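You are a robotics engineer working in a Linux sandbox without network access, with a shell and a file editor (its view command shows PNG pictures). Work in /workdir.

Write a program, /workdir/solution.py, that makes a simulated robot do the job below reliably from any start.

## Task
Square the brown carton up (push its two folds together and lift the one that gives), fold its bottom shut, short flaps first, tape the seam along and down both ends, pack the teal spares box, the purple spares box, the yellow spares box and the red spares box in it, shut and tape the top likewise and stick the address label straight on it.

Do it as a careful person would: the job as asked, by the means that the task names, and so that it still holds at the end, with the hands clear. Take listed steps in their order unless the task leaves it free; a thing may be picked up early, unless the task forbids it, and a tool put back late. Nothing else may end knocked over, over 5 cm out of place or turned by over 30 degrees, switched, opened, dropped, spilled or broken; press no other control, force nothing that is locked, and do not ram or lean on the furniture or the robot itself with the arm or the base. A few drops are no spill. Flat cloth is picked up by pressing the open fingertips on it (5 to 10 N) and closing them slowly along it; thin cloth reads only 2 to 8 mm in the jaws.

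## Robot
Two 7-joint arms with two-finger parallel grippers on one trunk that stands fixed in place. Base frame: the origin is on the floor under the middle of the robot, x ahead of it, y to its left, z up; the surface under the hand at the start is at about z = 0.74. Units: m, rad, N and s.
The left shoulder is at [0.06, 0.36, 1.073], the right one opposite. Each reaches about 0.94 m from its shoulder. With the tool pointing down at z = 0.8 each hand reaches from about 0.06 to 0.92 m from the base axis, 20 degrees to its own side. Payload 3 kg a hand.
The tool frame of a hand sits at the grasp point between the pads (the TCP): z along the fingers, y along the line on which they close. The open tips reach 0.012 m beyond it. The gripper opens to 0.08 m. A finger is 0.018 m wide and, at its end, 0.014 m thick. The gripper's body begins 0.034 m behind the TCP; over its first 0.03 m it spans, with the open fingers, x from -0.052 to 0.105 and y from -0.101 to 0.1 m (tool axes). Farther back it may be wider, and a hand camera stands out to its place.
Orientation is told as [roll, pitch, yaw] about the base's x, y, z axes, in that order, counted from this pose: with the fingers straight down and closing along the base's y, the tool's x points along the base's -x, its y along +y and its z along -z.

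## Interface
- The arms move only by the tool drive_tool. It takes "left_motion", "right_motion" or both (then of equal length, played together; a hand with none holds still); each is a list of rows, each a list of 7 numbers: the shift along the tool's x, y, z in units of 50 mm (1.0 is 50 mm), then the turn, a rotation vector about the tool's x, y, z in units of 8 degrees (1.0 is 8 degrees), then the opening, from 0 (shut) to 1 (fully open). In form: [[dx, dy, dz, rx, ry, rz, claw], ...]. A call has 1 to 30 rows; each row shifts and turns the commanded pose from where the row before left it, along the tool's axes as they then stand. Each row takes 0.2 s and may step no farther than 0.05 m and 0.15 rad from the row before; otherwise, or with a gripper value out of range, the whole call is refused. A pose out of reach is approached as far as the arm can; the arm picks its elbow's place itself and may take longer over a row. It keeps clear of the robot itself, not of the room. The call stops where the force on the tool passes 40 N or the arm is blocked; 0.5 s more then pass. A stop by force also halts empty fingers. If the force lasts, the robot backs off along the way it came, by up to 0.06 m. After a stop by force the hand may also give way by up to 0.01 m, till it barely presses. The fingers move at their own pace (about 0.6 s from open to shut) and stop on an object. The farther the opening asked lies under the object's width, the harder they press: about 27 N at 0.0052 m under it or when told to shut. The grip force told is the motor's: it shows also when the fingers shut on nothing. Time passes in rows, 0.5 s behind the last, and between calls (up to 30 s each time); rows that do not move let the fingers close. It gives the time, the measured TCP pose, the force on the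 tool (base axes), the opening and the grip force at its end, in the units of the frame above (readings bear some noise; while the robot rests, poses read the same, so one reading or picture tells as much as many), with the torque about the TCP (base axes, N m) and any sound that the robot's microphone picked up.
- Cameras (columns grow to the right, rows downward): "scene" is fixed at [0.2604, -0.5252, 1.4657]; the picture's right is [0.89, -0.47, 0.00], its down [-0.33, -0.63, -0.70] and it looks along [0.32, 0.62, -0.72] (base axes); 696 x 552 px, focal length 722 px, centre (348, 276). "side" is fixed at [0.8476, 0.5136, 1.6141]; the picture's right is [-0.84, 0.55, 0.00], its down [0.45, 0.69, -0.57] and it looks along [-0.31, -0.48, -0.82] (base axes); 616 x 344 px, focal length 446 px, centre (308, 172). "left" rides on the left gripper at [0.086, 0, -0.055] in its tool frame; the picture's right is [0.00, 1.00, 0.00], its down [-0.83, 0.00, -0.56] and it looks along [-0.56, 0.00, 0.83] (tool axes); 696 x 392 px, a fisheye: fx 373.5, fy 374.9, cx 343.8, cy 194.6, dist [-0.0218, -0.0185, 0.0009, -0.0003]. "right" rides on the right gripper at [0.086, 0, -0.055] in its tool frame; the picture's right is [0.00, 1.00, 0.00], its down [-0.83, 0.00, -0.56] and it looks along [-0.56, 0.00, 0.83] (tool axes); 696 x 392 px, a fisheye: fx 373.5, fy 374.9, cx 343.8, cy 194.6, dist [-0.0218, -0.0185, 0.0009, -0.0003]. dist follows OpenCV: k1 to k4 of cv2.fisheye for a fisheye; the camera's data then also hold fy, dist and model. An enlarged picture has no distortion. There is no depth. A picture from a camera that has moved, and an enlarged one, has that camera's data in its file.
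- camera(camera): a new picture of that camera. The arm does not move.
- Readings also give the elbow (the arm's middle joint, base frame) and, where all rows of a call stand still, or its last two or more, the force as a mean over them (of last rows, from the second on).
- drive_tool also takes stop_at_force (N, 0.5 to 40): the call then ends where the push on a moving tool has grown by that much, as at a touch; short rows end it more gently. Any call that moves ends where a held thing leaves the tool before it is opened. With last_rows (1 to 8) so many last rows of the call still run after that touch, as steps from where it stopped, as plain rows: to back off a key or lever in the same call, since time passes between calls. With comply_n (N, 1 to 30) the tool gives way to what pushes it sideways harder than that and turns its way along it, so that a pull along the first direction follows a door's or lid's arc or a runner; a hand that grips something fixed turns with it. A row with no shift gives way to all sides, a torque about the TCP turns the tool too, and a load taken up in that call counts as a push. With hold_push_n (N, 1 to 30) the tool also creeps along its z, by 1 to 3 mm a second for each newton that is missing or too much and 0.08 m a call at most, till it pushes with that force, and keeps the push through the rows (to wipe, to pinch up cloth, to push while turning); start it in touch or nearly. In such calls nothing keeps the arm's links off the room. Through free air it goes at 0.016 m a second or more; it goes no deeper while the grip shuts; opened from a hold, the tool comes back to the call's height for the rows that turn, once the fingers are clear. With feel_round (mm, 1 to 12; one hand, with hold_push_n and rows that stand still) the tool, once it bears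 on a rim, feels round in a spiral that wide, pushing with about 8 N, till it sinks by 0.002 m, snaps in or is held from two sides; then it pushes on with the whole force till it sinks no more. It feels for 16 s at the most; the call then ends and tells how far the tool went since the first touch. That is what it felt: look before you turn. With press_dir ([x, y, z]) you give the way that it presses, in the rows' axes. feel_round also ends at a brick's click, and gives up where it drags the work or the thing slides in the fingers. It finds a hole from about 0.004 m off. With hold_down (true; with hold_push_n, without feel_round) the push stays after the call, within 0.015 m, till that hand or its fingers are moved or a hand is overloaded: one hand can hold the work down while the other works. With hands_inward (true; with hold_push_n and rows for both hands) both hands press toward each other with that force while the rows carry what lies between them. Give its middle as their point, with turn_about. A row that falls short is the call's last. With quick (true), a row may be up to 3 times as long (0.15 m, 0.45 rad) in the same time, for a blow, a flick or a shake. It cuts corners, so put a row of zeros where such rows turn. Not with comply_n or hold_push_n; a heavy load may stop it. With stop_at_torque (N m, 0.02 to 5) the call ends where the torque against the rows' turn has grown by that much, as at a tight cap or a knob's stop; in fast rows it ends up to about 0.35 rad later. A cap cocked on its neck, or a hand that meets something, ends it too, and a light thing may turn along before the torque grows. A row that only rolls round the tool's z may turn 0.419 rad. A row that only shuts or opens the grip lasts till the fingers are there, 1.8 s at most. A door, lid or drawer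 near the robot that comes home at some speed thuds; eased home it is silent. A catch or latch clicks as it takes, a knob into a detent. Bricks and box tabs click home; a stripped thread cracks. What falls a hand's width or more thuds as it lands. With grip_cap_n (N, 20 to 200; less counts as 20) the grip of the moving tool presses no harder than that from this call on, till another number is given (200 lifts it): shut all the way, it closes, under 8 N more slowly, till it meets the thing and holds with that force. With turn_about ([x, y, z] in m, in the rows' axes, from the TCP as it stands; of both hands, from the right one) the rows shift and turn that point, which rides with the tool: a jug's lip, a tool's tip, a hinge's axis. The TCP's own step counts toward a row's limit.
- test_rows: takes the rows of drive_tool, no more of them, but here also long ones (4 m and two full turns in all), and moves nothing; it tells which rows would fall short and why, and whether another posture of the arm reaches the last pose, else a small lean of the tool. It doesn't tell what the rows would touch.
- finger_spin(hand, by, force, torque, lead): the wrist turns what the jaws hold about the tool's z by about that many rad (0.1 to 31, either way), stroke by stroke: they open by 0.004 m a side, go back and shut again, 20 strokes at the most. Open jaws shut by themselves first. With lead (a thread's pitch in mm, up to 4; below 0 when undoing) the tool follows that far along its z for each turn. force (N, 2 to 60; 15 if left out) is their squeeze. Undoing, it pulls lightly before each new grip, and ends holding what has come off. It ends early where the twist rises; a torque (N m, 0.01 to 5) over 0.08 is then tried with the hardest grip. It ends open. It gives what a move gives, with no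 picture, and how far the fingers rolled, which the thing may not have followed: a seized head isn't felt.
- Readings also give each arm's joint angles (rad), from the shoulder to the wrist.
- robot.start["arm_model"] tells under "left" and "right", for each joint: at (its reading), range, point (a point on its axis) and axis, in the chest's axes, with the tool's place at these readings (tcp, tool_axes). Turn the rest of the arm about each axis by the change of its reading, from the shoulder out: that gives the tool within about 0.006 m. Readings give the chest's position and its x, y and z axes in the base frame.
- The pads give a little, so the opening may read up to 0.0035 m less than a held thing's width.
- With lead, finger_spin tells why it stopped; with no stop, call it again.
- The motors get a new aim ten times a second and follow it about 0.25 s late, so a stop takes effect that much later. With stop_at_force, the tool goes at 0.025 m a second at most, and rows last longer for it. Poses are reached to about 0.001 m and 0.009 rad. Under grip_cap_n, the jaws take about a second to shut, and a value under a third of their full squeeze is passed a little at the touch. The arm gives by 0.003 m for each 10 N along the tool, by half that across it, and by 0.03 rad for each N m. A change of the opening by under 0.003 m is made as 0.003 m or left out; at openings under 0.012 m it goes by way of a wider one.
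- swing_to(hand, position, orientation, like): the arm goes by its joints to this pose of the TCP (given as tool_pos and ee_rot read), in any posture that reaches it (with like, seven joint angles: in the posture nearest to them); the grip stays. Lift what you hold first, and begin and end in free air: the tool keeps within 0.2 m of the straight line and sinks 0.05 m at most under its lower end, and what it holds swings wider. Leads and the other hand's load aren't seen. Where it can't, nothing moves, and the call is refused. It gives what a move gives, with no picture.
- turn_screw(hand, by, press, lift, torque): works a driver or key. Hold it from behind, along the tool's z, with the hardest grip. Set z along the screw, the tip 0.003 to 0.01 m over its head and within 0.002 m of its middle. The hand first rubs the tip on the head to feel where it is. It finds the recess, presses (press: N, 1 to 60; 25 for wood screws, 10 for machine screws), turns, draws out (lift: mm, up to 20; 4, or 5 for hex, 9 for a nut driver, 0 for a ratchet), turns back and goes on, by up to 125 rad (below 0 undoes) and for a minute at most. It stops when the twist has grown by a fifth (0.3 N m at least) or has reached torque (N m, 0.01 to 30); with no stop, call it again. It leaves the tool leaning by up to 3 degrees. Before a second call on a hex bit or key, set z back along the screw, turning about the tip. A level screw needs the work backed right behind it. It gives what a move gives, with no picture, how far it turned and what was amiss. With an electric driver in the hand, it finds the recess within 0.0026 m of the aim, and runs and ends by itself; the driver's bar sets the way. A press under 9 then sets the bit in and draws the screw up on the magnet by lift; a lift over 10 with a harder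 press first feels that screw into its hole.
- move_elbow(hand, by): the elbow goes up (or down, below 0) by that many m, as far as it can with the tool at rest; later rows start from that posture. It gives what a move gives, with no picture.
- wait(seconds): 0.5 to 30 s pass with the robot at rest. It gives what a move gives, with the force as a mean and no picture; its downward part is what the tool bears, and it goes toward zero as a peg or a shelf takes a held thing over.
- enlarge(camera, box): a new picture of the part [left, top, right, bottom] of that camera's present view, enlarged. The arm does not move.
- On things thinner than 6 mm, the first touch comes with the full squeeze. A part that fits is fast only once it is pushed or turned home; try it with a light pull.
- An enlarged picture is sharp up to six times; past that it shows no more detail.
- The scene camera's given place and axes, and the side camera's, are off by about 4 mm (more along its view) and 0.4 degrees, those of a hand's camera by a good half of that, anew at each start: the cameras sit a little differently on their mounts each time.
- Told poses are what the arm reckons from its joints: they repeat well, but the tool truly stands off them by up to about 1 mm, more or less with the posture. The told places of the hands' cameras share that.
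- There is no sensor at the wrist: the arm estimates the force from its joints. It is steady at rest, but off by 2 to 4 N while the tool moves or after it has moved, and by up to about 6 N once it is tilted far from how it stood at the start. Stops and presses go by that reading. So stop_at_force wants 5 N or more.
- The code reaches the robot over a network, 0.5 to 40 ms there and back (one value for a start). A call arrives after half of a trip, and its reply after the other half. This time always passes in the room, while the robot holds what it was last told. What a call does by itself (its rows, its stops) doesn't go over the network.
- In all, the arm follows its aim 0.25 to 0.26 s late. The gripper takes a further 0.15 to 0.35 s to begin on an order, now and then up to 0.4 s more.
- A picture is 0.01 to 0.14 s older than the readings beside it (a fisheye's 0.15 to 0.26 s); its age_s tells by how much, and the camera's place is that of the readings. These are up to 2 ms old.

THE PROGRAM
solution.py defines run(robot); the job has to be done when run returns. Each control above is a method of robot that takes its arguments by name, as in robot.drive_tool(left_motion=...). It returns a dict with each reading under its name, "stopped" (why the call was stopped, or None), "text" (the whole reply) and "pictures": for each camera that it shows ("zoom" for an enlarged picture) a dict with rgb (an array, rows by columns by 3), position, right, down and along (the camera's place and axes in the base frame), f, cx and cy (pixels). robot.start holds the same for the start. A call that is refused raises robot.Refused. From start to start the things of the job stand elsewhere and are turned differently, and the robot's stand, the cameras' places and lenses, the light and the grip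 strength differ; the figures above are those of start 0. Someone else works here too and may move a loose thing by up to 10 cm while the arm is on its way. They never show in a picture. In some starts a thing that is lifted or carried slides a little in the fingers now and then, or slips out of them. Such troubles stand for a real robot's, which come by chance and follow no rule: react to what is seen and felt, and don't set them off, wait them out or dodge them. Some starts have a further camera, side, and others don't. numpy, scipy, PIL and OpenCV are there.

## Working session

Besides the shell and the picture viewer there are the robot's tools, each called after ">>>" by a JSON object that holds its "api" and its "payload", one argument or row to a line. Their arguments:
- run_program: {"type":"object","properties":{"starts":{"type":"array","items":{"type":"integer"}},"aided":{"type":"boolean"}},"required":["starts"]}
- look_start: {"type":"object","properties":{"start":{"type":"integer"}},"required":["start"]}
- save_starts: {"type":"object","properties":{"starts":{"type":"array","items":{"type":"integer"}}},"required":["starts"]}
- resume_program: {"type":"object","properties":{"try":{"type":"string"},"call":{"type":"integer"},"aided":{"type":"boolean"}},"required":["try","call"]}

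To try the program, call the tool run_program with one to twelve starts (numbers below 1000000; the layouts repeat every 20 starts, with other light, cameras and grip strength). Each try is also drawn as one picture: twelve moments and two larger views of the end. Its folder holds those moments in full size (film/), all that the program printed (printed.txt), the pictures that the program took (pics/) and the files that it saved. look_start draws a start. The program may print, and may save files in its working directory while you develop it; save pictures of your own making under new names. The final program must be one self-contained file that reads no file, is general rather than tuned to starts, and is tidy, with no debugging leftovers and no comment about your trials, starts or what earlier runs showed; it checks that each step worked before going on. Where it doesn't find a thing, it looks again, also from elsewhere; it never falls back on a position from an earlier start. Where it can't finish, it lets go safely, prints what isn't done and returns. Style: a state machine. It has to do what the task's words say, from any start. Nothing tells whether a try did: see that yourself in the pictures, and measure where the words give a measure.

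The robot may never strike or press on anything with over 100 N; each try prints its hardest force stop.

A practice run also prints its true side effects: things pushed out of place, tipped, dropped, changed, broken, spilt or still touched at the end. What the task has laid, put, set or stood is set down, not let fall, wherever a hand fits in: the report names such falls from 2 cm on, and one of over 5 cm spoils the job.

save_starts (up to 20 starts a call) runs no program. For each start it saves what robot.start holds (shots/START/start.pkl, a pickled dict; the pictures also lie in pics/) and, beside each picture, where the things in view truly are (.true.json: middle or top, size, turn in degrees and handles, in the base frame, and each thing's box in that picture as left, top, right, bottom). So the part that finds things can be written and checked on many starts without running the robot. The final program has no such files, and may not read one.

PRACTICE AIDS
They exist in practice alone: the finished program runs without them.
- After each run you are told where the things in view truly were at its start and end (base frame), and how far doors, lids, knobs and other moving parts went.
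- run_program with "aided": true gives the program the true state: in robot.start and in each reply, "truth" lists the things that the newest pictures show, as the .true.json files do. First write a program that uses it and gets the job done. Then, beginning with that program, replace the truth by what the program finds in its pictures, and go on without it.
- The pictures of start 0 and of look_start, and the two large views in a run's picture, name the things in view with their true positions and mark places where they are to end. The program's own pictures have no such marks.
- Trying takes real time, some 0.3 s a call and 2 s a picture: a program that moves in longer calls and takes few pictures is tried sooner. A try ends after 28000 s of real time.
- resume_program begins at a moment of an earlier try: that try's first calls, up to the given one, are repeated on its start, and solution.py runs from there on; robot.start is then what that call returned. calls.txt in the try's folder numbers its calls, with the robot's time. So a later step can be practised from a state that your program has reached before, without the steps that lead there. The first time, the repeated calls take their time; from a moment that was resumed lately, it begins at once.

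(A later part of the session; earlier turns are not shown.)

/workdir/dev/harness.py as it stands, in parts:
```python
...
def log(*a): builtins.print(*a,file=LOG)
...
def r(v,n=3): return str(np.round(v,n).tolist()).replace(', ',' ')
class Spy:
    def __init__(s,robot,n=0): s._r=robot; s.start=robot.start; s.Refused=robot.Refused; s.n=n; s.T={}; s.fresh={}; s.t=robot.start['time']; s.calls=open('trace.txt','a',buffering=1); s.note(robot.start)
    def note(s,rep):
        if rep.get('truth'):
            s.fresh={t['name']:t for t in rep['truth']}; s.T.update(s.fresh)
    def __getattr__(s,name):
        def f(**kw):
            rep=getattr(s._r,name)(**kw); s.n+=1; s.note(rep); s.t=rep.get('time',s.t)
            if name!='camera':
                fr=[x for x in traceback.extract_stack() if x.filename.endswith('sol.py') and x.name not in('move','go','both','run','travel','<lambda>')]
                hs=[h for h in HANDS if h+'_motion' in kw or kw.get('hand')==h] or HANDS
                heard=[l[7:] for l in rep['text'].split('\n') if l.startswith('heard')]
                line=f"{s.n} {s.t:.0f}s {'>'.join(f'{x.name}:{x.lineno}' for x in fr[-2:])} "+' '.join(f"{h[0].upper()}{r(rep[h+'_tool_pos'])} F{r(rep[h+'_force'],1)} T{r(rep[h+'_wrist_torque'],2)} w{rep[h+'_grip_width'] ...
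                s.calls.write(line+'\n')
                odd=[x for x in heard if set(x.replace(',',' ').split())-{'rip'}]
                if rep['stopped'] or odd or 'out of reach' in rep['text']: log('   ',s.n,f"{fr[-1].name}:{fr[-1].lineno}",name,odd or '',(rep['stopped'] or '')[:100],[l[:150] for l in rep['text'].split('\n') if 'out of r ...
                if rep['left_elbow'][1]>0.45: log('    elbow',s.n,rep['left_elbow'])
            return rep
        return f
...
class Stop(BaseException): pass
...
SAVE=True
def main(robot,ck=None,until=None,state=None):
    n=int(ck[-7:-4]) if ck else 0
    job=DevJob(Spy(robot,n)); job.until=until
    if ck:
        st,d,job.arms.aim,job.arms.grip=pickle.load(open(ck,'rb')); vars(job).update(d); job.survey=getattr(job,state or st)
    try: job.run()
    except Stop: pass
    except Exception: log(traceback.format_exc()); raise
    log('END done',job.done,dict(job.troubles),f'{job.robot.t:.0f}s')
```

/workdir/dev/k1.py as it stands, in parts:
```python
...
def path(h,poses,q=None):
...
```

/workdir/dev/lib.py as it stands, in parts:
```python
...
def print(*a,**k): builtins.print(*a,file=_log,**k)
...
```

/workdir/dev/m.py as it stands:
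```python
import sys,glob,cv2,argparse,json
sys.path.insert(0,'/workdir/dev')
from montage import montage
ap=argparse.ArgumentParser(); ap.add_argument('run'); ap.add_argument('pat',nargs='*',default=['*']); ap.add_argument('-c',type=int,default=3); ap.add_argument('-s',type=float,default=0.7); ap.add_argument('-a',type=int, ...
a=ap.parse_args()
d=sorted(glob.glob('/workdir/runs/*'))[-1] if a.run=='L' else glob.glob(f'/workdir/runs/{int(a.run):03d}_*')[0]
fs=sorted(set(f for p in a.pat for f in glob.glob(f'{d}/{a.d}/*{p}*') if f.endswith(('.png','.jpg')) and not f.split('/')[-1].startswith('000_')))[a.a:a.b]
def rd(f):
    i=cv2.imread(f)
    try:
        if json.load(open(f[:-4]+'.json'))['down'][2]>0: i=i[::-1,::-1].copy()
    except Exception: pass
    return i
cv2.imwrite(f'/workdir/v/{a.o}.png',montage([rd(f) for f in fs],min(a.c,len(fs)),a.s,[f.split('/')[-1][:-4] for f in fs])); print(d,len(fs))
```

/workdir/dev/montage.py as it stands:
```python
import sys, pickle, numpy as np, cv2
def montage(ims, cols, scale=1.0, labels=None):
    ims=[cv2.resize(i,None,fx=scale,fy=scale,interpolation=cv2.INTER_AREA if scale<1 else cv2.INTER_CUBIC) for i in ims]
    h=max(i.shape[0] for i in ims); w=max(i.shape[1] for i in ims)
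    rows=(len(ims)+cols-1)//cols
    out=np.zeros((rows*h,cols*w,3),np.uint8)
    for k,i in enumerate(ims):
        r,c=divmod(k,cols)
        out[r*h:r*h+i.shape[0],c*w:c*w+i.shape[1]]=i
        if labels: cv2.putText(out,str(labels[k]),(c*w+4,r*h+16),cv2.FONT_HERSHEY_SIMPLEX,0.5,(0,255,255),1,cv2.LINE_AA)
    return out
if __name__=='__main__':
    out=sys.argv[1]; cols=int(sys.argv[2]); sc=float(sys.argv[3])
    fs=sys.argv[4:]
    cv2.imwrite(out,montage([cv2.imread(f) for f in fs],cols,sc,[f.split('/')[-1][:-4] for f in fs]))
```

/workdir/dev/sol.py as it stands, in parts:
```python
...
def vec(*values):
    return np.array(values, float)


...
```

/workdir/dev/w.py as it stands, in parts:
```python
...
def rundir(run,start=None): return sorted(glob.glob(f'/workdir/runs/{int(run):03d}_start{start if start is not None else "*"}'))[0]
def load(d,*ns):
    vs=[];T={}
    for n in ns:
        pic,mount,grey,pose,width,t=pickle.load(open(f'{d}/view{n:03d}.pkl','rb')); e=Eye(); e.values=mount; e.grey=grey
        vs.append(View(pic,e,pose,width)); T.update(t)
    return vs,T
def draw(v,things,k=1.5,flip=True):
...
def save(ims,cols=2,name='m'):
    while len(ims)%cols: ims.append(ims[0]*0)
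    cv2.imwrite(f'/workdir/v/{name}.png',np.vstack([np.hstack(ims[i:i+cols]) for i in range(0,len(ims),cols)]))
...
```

```bash
cd /workdir && python3 - <<'EOF'
s=open('dev/harness.py').read()
s=s.replace("""                if rep['left_elbow'][1]>0.45""","""                if WATCH and fr[-1].name in WATCH:
                    for cam in WATCHCAM: q=s._r.camera(camera=cam); s.note(q)
                    s.n+=len(WATCHCAM); log('   W',s.n,fr[-1].name,watch(s,rep))
                if rep['left_elbow'][1]>0.45""")
s=s.replace("""w{rep[h+'_grip_width']} q""","""w{rep[h+'_grip_width']} g{rep[h+'_gripper_force']} q""")
s=s.replace("class Spy:","""WATCH=(); WATCHCAM=('scene',)
def watch(s,rep):
    T=s.T; f=vec(*T['brown carton']['centre']); out=f"carton{r(f)} {T['brown carton']['yaw']}/{T['brown carton'].get('tilt')}"
    g=s.fresh.get('red tape gun')
    if g:
        R=Rotation.from_euler('xyz',rep['right_ee_rot']).as_matrix(); p=vec(*rep['right_tool_pos'])
        out+=f" gun{r((vec(*g['centre'])-p)@R*1e3,0)} h{r((vec(*g['handles'][0])-p)@R*1e3,0)} w{rep['right_grip_width']} g{rep['right_gripper_force']} F{r(rep['right_force'],0)}"
    return out
class Spy:""")
s=s.replace("def main(robot,ck=None,until=None,state=None):","def main(robot,ck=None,until=None,state=None,watch=(),cams=('scene',),limit=None):\n    global WATCH,WATCHCAM,LIMIT; WATCH=watch; WATCHCAM=cams; LIMIT=limit")
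s=s.replace("            rep=getattr(s._r,name)(**kw)","            if LIMIT and s.n>=LIMIT: raise Stop()\n            rep=getattr(s._r,name)(**kw)")
open('dev/harness.py','w').write(s)
EOF
dev/S "ck='/workdir/runs/079_start9/ck131.pkl',watch=('roll','tape','pick_up'),limit=188"
```

```text
(no output)
```

>>> {"api": "resume_program", "payload": {
  "try": "079_start9",
  "call": 131,
  "aided": true
}}

```text
start 9: the program ran to its end; ended at 414 s after 57 calls; force stops 0; side effects: spares front bottom is still touched; sc gun is still touched; picture: runs/080_start9/film.png
truly, at the start (base frame, m): brown carton middle [0.483, -0.061, 0.742], turned -90.0 degrees; teal spares box middle [0.356, 0.342, 0.76], turned -24.0 degrees; brown carton inside top [0.439, -0.061, 0.823], turned -90.0 degrees; purple spares box middle [0.37, 0.115, 0.761], turned -103.0 degrees; yellow spares box middle [0.443, 0.244, 0.756], turned 66.0 degrees; red spares box middle [0.545, 0.331, 0.752], turned 161.0 degrees; address label middle [0.556, 0.165, 0.815], turned -78.0 degrees; brown carton back wall middle [0.482, -0.221, 0.751], turned to 178.0 degrees (shut 90.0, open 0.0); brown carton back top flap middle [0.574, -0.222, 0.751], turned to 0.0 degrees (shut 90.0, open 0.0); brown carton right wall middle [0.482, -0.251, 0.745], turned to 2.0 degrees (shut 90.0, open 0.0); brown carton back bottom flap middle [0.391, -0.221, 0.751], turned to 0.0 degrees (shut 90.0, open 0.0); brown carton left wall middle [0.484, -0.031, 0.748], turned to 2.0 degrees (shut 90.0, open 0.0); label feeder middle [0.582, 0.171, 0.777], turned -78.0 degrees; brown carton right top flap middle [0.57, -0.252, 0.745], turned to -0.0 degrees (shut 90.0, open 0.0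); brown carton front top flap middle [0.575, -0.062, 0.742], turned to 0.0 degrees (shut 90.0, open 0.0); brown carton right bottom flap middle [0.395, -0.251, 0.745], turned to -0.0 degrees (shut 90.0, open 0.0)
truly, at the end (base frame, m): brown carton middle [0.451, -0.093, 0.871], turned -158.0 degrees; teal spares box middle [0.356, 0.342, 0.76], turned -24.0 degrees; brown carton inside top [0.482, -0.168, 0.916], turned -158.0 degrees; purple spares box middle [0.37, 0.115, 0.761], turned -103.0 degrees; yellow spares box middle [0.443, 0.244, 0.756], turned 66.0 degrees; red spares box middle [0.545, 0.331, 0.752], turned 161.0 degrees; address label middle [0.556, 0.165, 0.815], turned -78.0 degrees; brown carton front bottom flap middle [0.466, -0.13, 0.922], turned to 90.4 degrees (shut 90.0, open 0.0); red tape gun middle [0.345, -0.235, 1.044], turned 30.0 degrees; brown carton left bottom flap middle [0.545, -0.141, 0.917], turned to 91.1 degrees (shut 90.0, open 0.0); brown carton right bottom flap middle [0.414, -0.197, 0.918], turned to 90.6 degrees (shut 90.0, open 0.0); brown carton back bottom flap middle [0.498, -0.22, 0.952], turned to 42.5 degrees (shut 90.0, open 0.0); brown carton left wall middle [0.583, -0.127, 0.871], turned to 88.3 degrees (shut 90.0, open 0.0); brown carton right wall middle [0.376, -0.212, 0.871], turned to 88.3 degrees (shut 90.0, open 0.0); brown carton back wall middle [0.509, -0.246, 0.871], turned to 91.7 degrees (shut 90.0, open 0.0); brown carton front top flap middle [0.451, -0.093, 0.78], turned to -0.2 degrees (shut 90.0, open 0.0)
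truly, parts that move: brown carton back wall turns from 90 (shut) to 0 (open) degrees: 178 at the start, 47.8 to 178 on the way, 91.7 at the end; brown carton back top flap turns from 90 (shut) to 0 (open) degrees: 0 at the start, -0.2 to 1.1 on the way, 0.8 at the end; brown carton right wall turns from 90 (shut) to 0 (open) degrees: 2 at the start, 2 to 132.2 on the way, 88.3 at the end; brown carton back bottom flap turns from 90 (shut) to 0 (open) degrees: 0 at the start, -29.7 to 90.3 on the way, 42.5 at the end; brown carton left wall turns from 90 (shut) to 0 (open) degrees: 2 at the start, 2 to 132.2 on the way, 88.3 at the end; brown carton right top flap turns from 90 (shut) to 0 (open) degrees: -0 at the start, -0 to 0.1 on the way, 0.1 at the end; brown carton front top flap turns from 90 (shut) to 0 (open) degrees: 0 at the start, -0.5 to 1.7 on the way, -0.2 at the end; brown carton right bottom flap turns from 90 (shut) to 0 (open) degrees: -0 at the start, -0 to 140.2 on the way, 90.6 at the end
tape: the tape was not cut
```

```bash
cd /workdir && dev/L | cut -c1-160; python3 dev/m.py L scene -a 9 -c 4 -s 0.6
```

```text
== /workdir/runs/080_start9
[131|327s] tape
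     134 find Carton/So[0.484 -0.172] [26.0 2.0 85.0 85.0 51.0 53.0] s0.92 err[0.3 -1.1] z0.871 yaw -155.0 fb=51 bb=52 rb=88 lb=91 bw=91 lw=89 rw=89 ft=1 bt=1
     140 near Gun[0.546 -0.473] [15.1] s0.64 err[-0.4 1.2 1.1]
   W 142 pick_up carton[0.45 -0.096 0.871] -155.0/90 gun[45.0 15.0 -69.0] h[-49.0 -1.0 -70.0] w0.056 g0.0 F[-1.0 -1.0 1.0]
   W 144 pick_up carton[0.45 -0.096 0.871] -155.0/90 gun[44.0 16.0 1.0] h[-49.0 -1.0 1.0] w0.056 g0.0 F[0.0 -0.0 -0.0]
   W 146 pick_up carton[0.45 -0.096 0.871] -155.0/90 gun[45.0 17.0 1.0] h[-49.0 0.0 1.0] w0.022 g21.2 F[0.0 -1.0 2.0]
   W 148 pick_up carton[0.45 -0.096 0.871] -155.0/90 gun[44.0 17.0 -5.0] h[-49.0 -0.0 6.0] w0.022 g21.1 F[0.0 1.0 -5.0]
   W 150 tape carton[0.45 -0.096 0.871] -155.0/90 gun[44.0 18.0 -6.0] h[-48.0 0.0 6.0] w0.022 g20.6 F[-2.0 -1.0 -5.0]
   W 152 tape carton[0.45 -0.096 0.871] -155.0/90 gun[45.0 17.0 -5.0] h[-48.0 0.0 7.0] w0.022 g21.1 F[-1.0 0.0 -5.0]
   W 154 tape carton[0.45 -0.096 0.871] -155.0/90 gun[44.0 18.0 -5.0] h[-49.0 -1.0 7.0] w0.022 g21.0 F[-1.0 1.0 -5.0]
   W 156 tape carton[0.45 -0.096 0.871] -155.0/90 gun[42.0 17.0 -14.0] h[-47.0 0.0 15.0] w0.0218 g21.1 F[-1.0 0.0 -4.0]
   W 159 roll carton[0.45 -0.096 0.871] -155.0/90 gun[43.0 17.0 -13.0] h[-47.0 -0.0 15.0] w0.022 g20.8 F[0.0 0.0 -5.0]
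   W 161 roll carton[0.45 -0.096 0.871] -155.0/90 gun[42.0 18.0 -13.0] h[-47.0 0.0 15.0] w0.022 g21.1 F[4.0 2.0 -5.0]
   W 163 roll carton[0.45 -0.095 0.871] -155.0/90 gun[43.0 17.0 -14.0] h[-47.0 0.0 15.0] w0.022 g21.5 F[1.0 2.0 -6.0]
   W 165 roll carton[0.45 -0.095 0.871] -155.0/90 gun[43.0 17.0 -13.0] h[-47.0 -0.0 15.0] w0.022 g20.8 F[2.0 1.0 1.0]
   W 167 tape carton[0.448 -0.091 0.871] -158.0/90 gun[42.0 17.0 -13.0] h[-47.0 -0.0 14.0] w0.022 g21.2 F[4.0 -2.0 2.0]
   W 169 tape carton[0.449 -0.093 0.871] -158.0/90 gun[43.0 17.0 -9.0] h[-49.0 0.0 11.0] w0.022 g20.9 F[0.0 -1.0 6.0]
   W 171 roll carton[0.449 -0.094 0.871] -158.0/90 gun[38.0 30.0 -1.0] h[-46.0 -14.0 0.0] w0.0284 g21.0 F[4.0 2.0 -2.0]
   W 173 roll carton[0.449 -0.094 0.871] -158.0/90 gun[45.0 20.0 -2.0] h[-47.0 -2.0 1.0] w0.0226 g21.0 F[0.0 -1.0 -2.0]
   W 175 roll carton[0.449 -0.094 0.871] -158.0/90 gun[45.0 20.0 -4.0] h[-46.0 -3.0 3.0] w0.023 g21.2 F[2.0 -2.0 3.0]
   W 177 roll carton[0.451 -0.093 0.871] -158.0/90 gun[44.0 22.0 -4.0] h[-47.0 -5.0 4.0] w0.0238 g21.2 F[-4.0 0.0 4.0]
   W 179 roll carton[0.451 -0.093 0.871] -158.0/90 gun[40.0 32.0 -3.0] h[-44.0 -14.0 3.0] w0.0288 g21.1 F[-1.0 1.0 4.0]
   W 181 roll carton[0.451 -0.093 0.871] -158.0/90 gun[40.0 32.0 -3.0] h[-44.0 -14.0 3.0] w0.0288 g20.9 F[0.0 -0.0 3.0]
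!! tape: the tape was not cut
END done 2 {'tape': 1} 414s
/workdir/runs/080_start9 11
```

View /workdir/v/m.png

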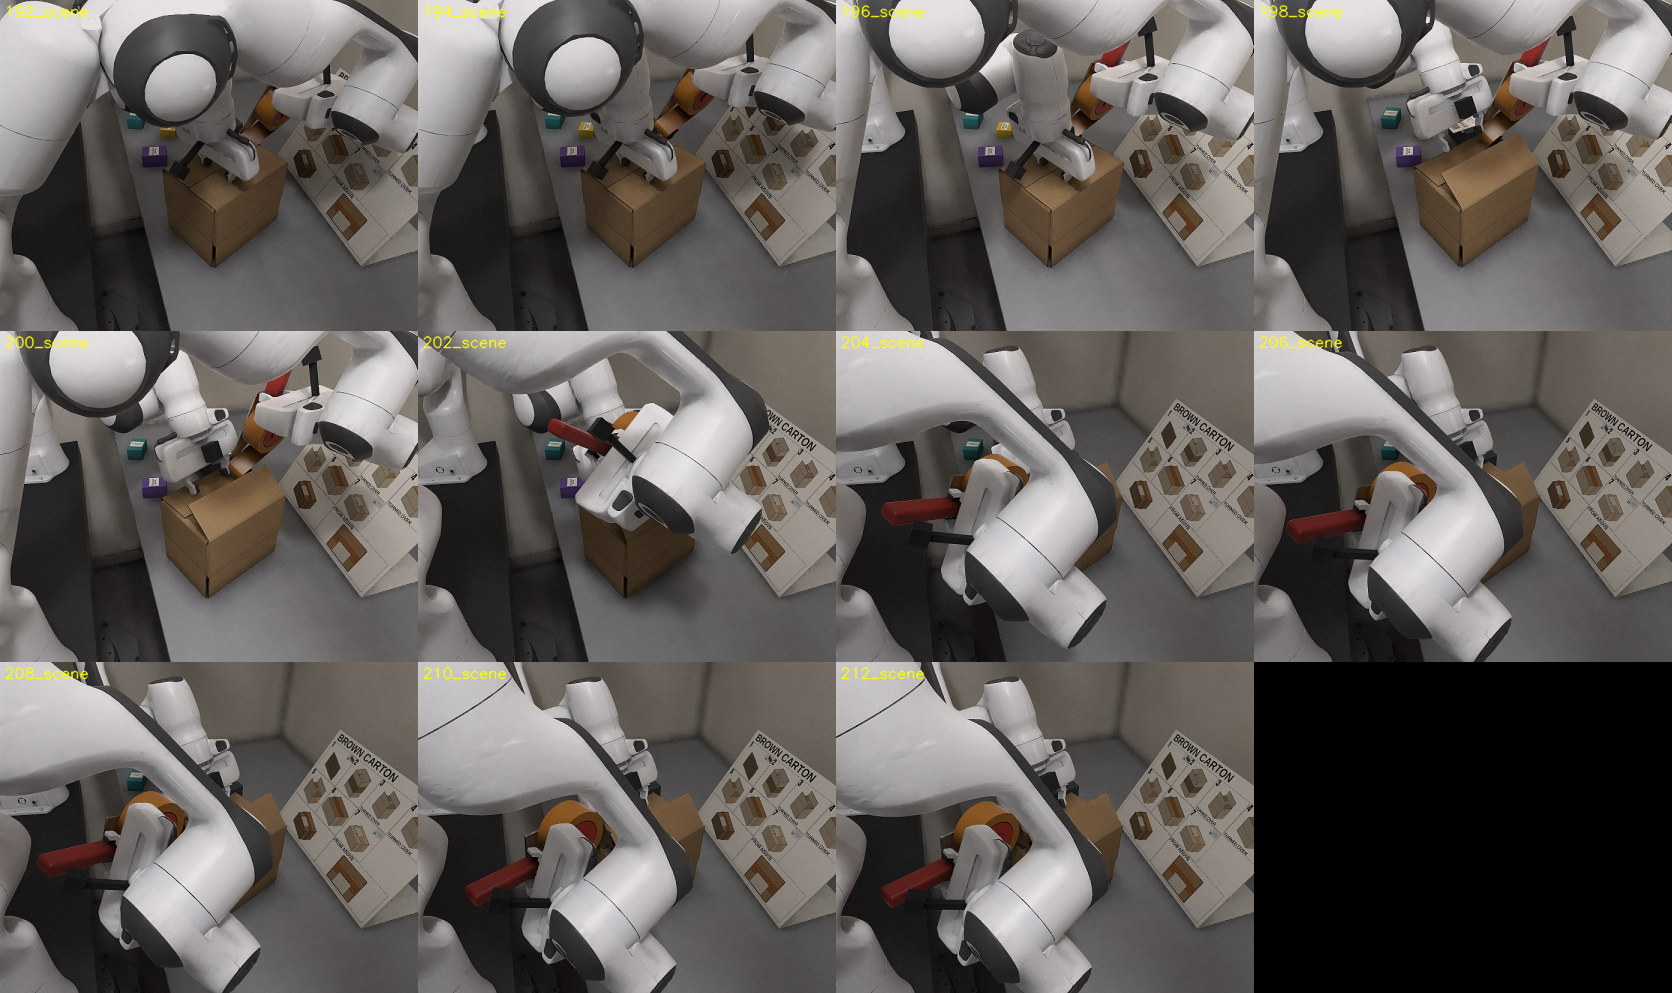

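```bash
cd /workdir && dev/T 79 3 266 283; dev/T 79 1 322 327;  grep -A3 "^\[321" runs/079_start1/log.txt | cut -c1-200; python3 - <<'EOF'
import sys; sys.path.insert(0,'/workdir/dev')
from w import *
d=rundir(79,3); ns=sorted(int(f[-7:-4]) for f in glob.glob(d+'/view*')); n=[n for n in ns if 266<n<276]; print(n)
vs,T=load(d,n[-1]); print(T['purple spares box'],vs[0].picture['position'])
v2,T=load(d,122)
d=rundir(79,1); v3,T=load(d,323,324)
save([draw(v,[],1.0) for v in vs+v2+v3])
EOF
```

```text
266 look:1072 L[.583 .355 .909] F[.8 -1.0 .0] T[.04 .05 .05] w.0799  
268 pick_up:1132 L[.577 .362 .849] F[1.2 1.3 .2] T[-.15 .21 .0] w.0641  
269 pick_up:1133 L[.574 .368 .78] F[-1.6 -.8 .5] T[.09 -.14 -.1] w.0641  
270 pick_up:1135 L[.574 .368 .78] F[-1.0 -1.2 .0] T[.08 -.11 -.14] w.0432  
271 pick_up:1138 L[.577 .363 .84] F[.4 .2 -2.1] T[-.03 .02 -.02] w.0432  
272 pack:1546 L[.53 -.011 1.072] F[.3 1.6 -1.0] T[-.11 .1 .09] w.043  
273 pack:1546 L[.523 -.073 1.001] F[.6 .5 -.2] T[-.11 .04 .0] w.043  
275 pack:1550 L[.524 -.074 .899] F[-.2 1.7 .6] T[-.22 .02 -.12] w.043  
276 pack:1551 L[.525 -.075 .823] F[-.3 .8 2.3] T[-.18 -.04 .01] w.043  stopped in row 12 (left hand): the force on the tool changed by as much as was asked; the commanded pose now lies on the row's li
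277 pack:1553 L[.524 -.074 .999] F[-.1 .5 -1.9] T[-.21 .05 -.1] w.043  
278 let_go:1056 L[.523 -.073 1.024] F[-.1 1.5 -3.0] T[-.28 -.01 -.17] w.043 R[.54 -.3 1.115] F[.3 -1.0 -.9] T[.15 -.01 -.41] w.0799  
279 put_down:1150 L[.579 .361 1.072] F[.1 -1.8 -.9] T[.13 -.03 -.28] w.043  
280 put_down:1150 L[.58 .362 .852] F[.1 .3 .6] T[-.16 .18 .17] w.0428  
281 put_down:1151 L[.578 .366 .808] F[-1.4 .6 .5] T[-.1 -.17 .02] w.0428  
282 put_down:1152 L[.578 .366 .804] F[-.4 .2 .5] T[-.16 -.14 .04] w.0428  stopped in row 3 (left hand): the force on the tool changed by as much as was asked; the commanded pose now lies on the row's 
283 put_down:1153 L[.578 .366 .804] F[-.6 .2 .2] T[-.16 -.07 .02] w.0639  
322 look:1072 L[.555 .054 1.124] F[.0 -1.4 -.2] T[.53 .0 .12] w.08 R[.514 -.242 1.123] F[-.6 -.8 .4] T[.0 -.02 -.14] w.08  
325 fold_long:1419 L[.472 .024 .956] F[.4 -1.6 -2.2] T[.21 .07 .15] w.08 R[.6 -.208 .958] F[.3 -2.7 1.7] T[.11 .02 -.05] w.08  
326 fold_long:1420 L[.504 -.027 .908] F[-1.2 5.0 2.8] T[.06 .14 -.1] w.08 R[.577 -.164 .908] F[2.6 -7.2 .6] T[.12 -.07 -.12] w.08  stopped in row 15 (left hand): the force on the tool passed its limit
327 let_go:1055 L[.487 -.003 .91] F[1.2 -2.6 -.8] T[.4 -.05 .06] w.08 R[.59 -.189 .912] F[-.6 -2.6 -2.1] T[.4 .1 -.07] w.08  
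[321|748s] fold_long
     324 find Carton/Ss[0.537 -0.092] [29.0 -2.0 80.0 80.0 -14.0 -13.0] s0.94 err[0.8 -0.8] z0.792 yaw 29.0 ft=-15 bt=-15 rt=82 lt=90 bw=92 rw=88 lw=88 rb=90 lb=90
    326 fold_long:1420 drive_tool  stopped in row 15 (left hand): the force on the tool passed its limit at 52 N (the readings are from 
!! fold_long: stopped in row 15 (left hand): the force on the tool passed its limit at 52 N (the readings are from after the stop); the commanded pose is now the measured one
[267, 274]
{'name': 'purple spares box', 'centre': [0.515, -0.062, 0.973], 'size': [0.046, 0.07, 0.042], 'yaw': -152.0, 'tilt': 19, 'foot_top_z': [0.941, 1.005]} [ 0.5599 -0.1429  1.0648]
```

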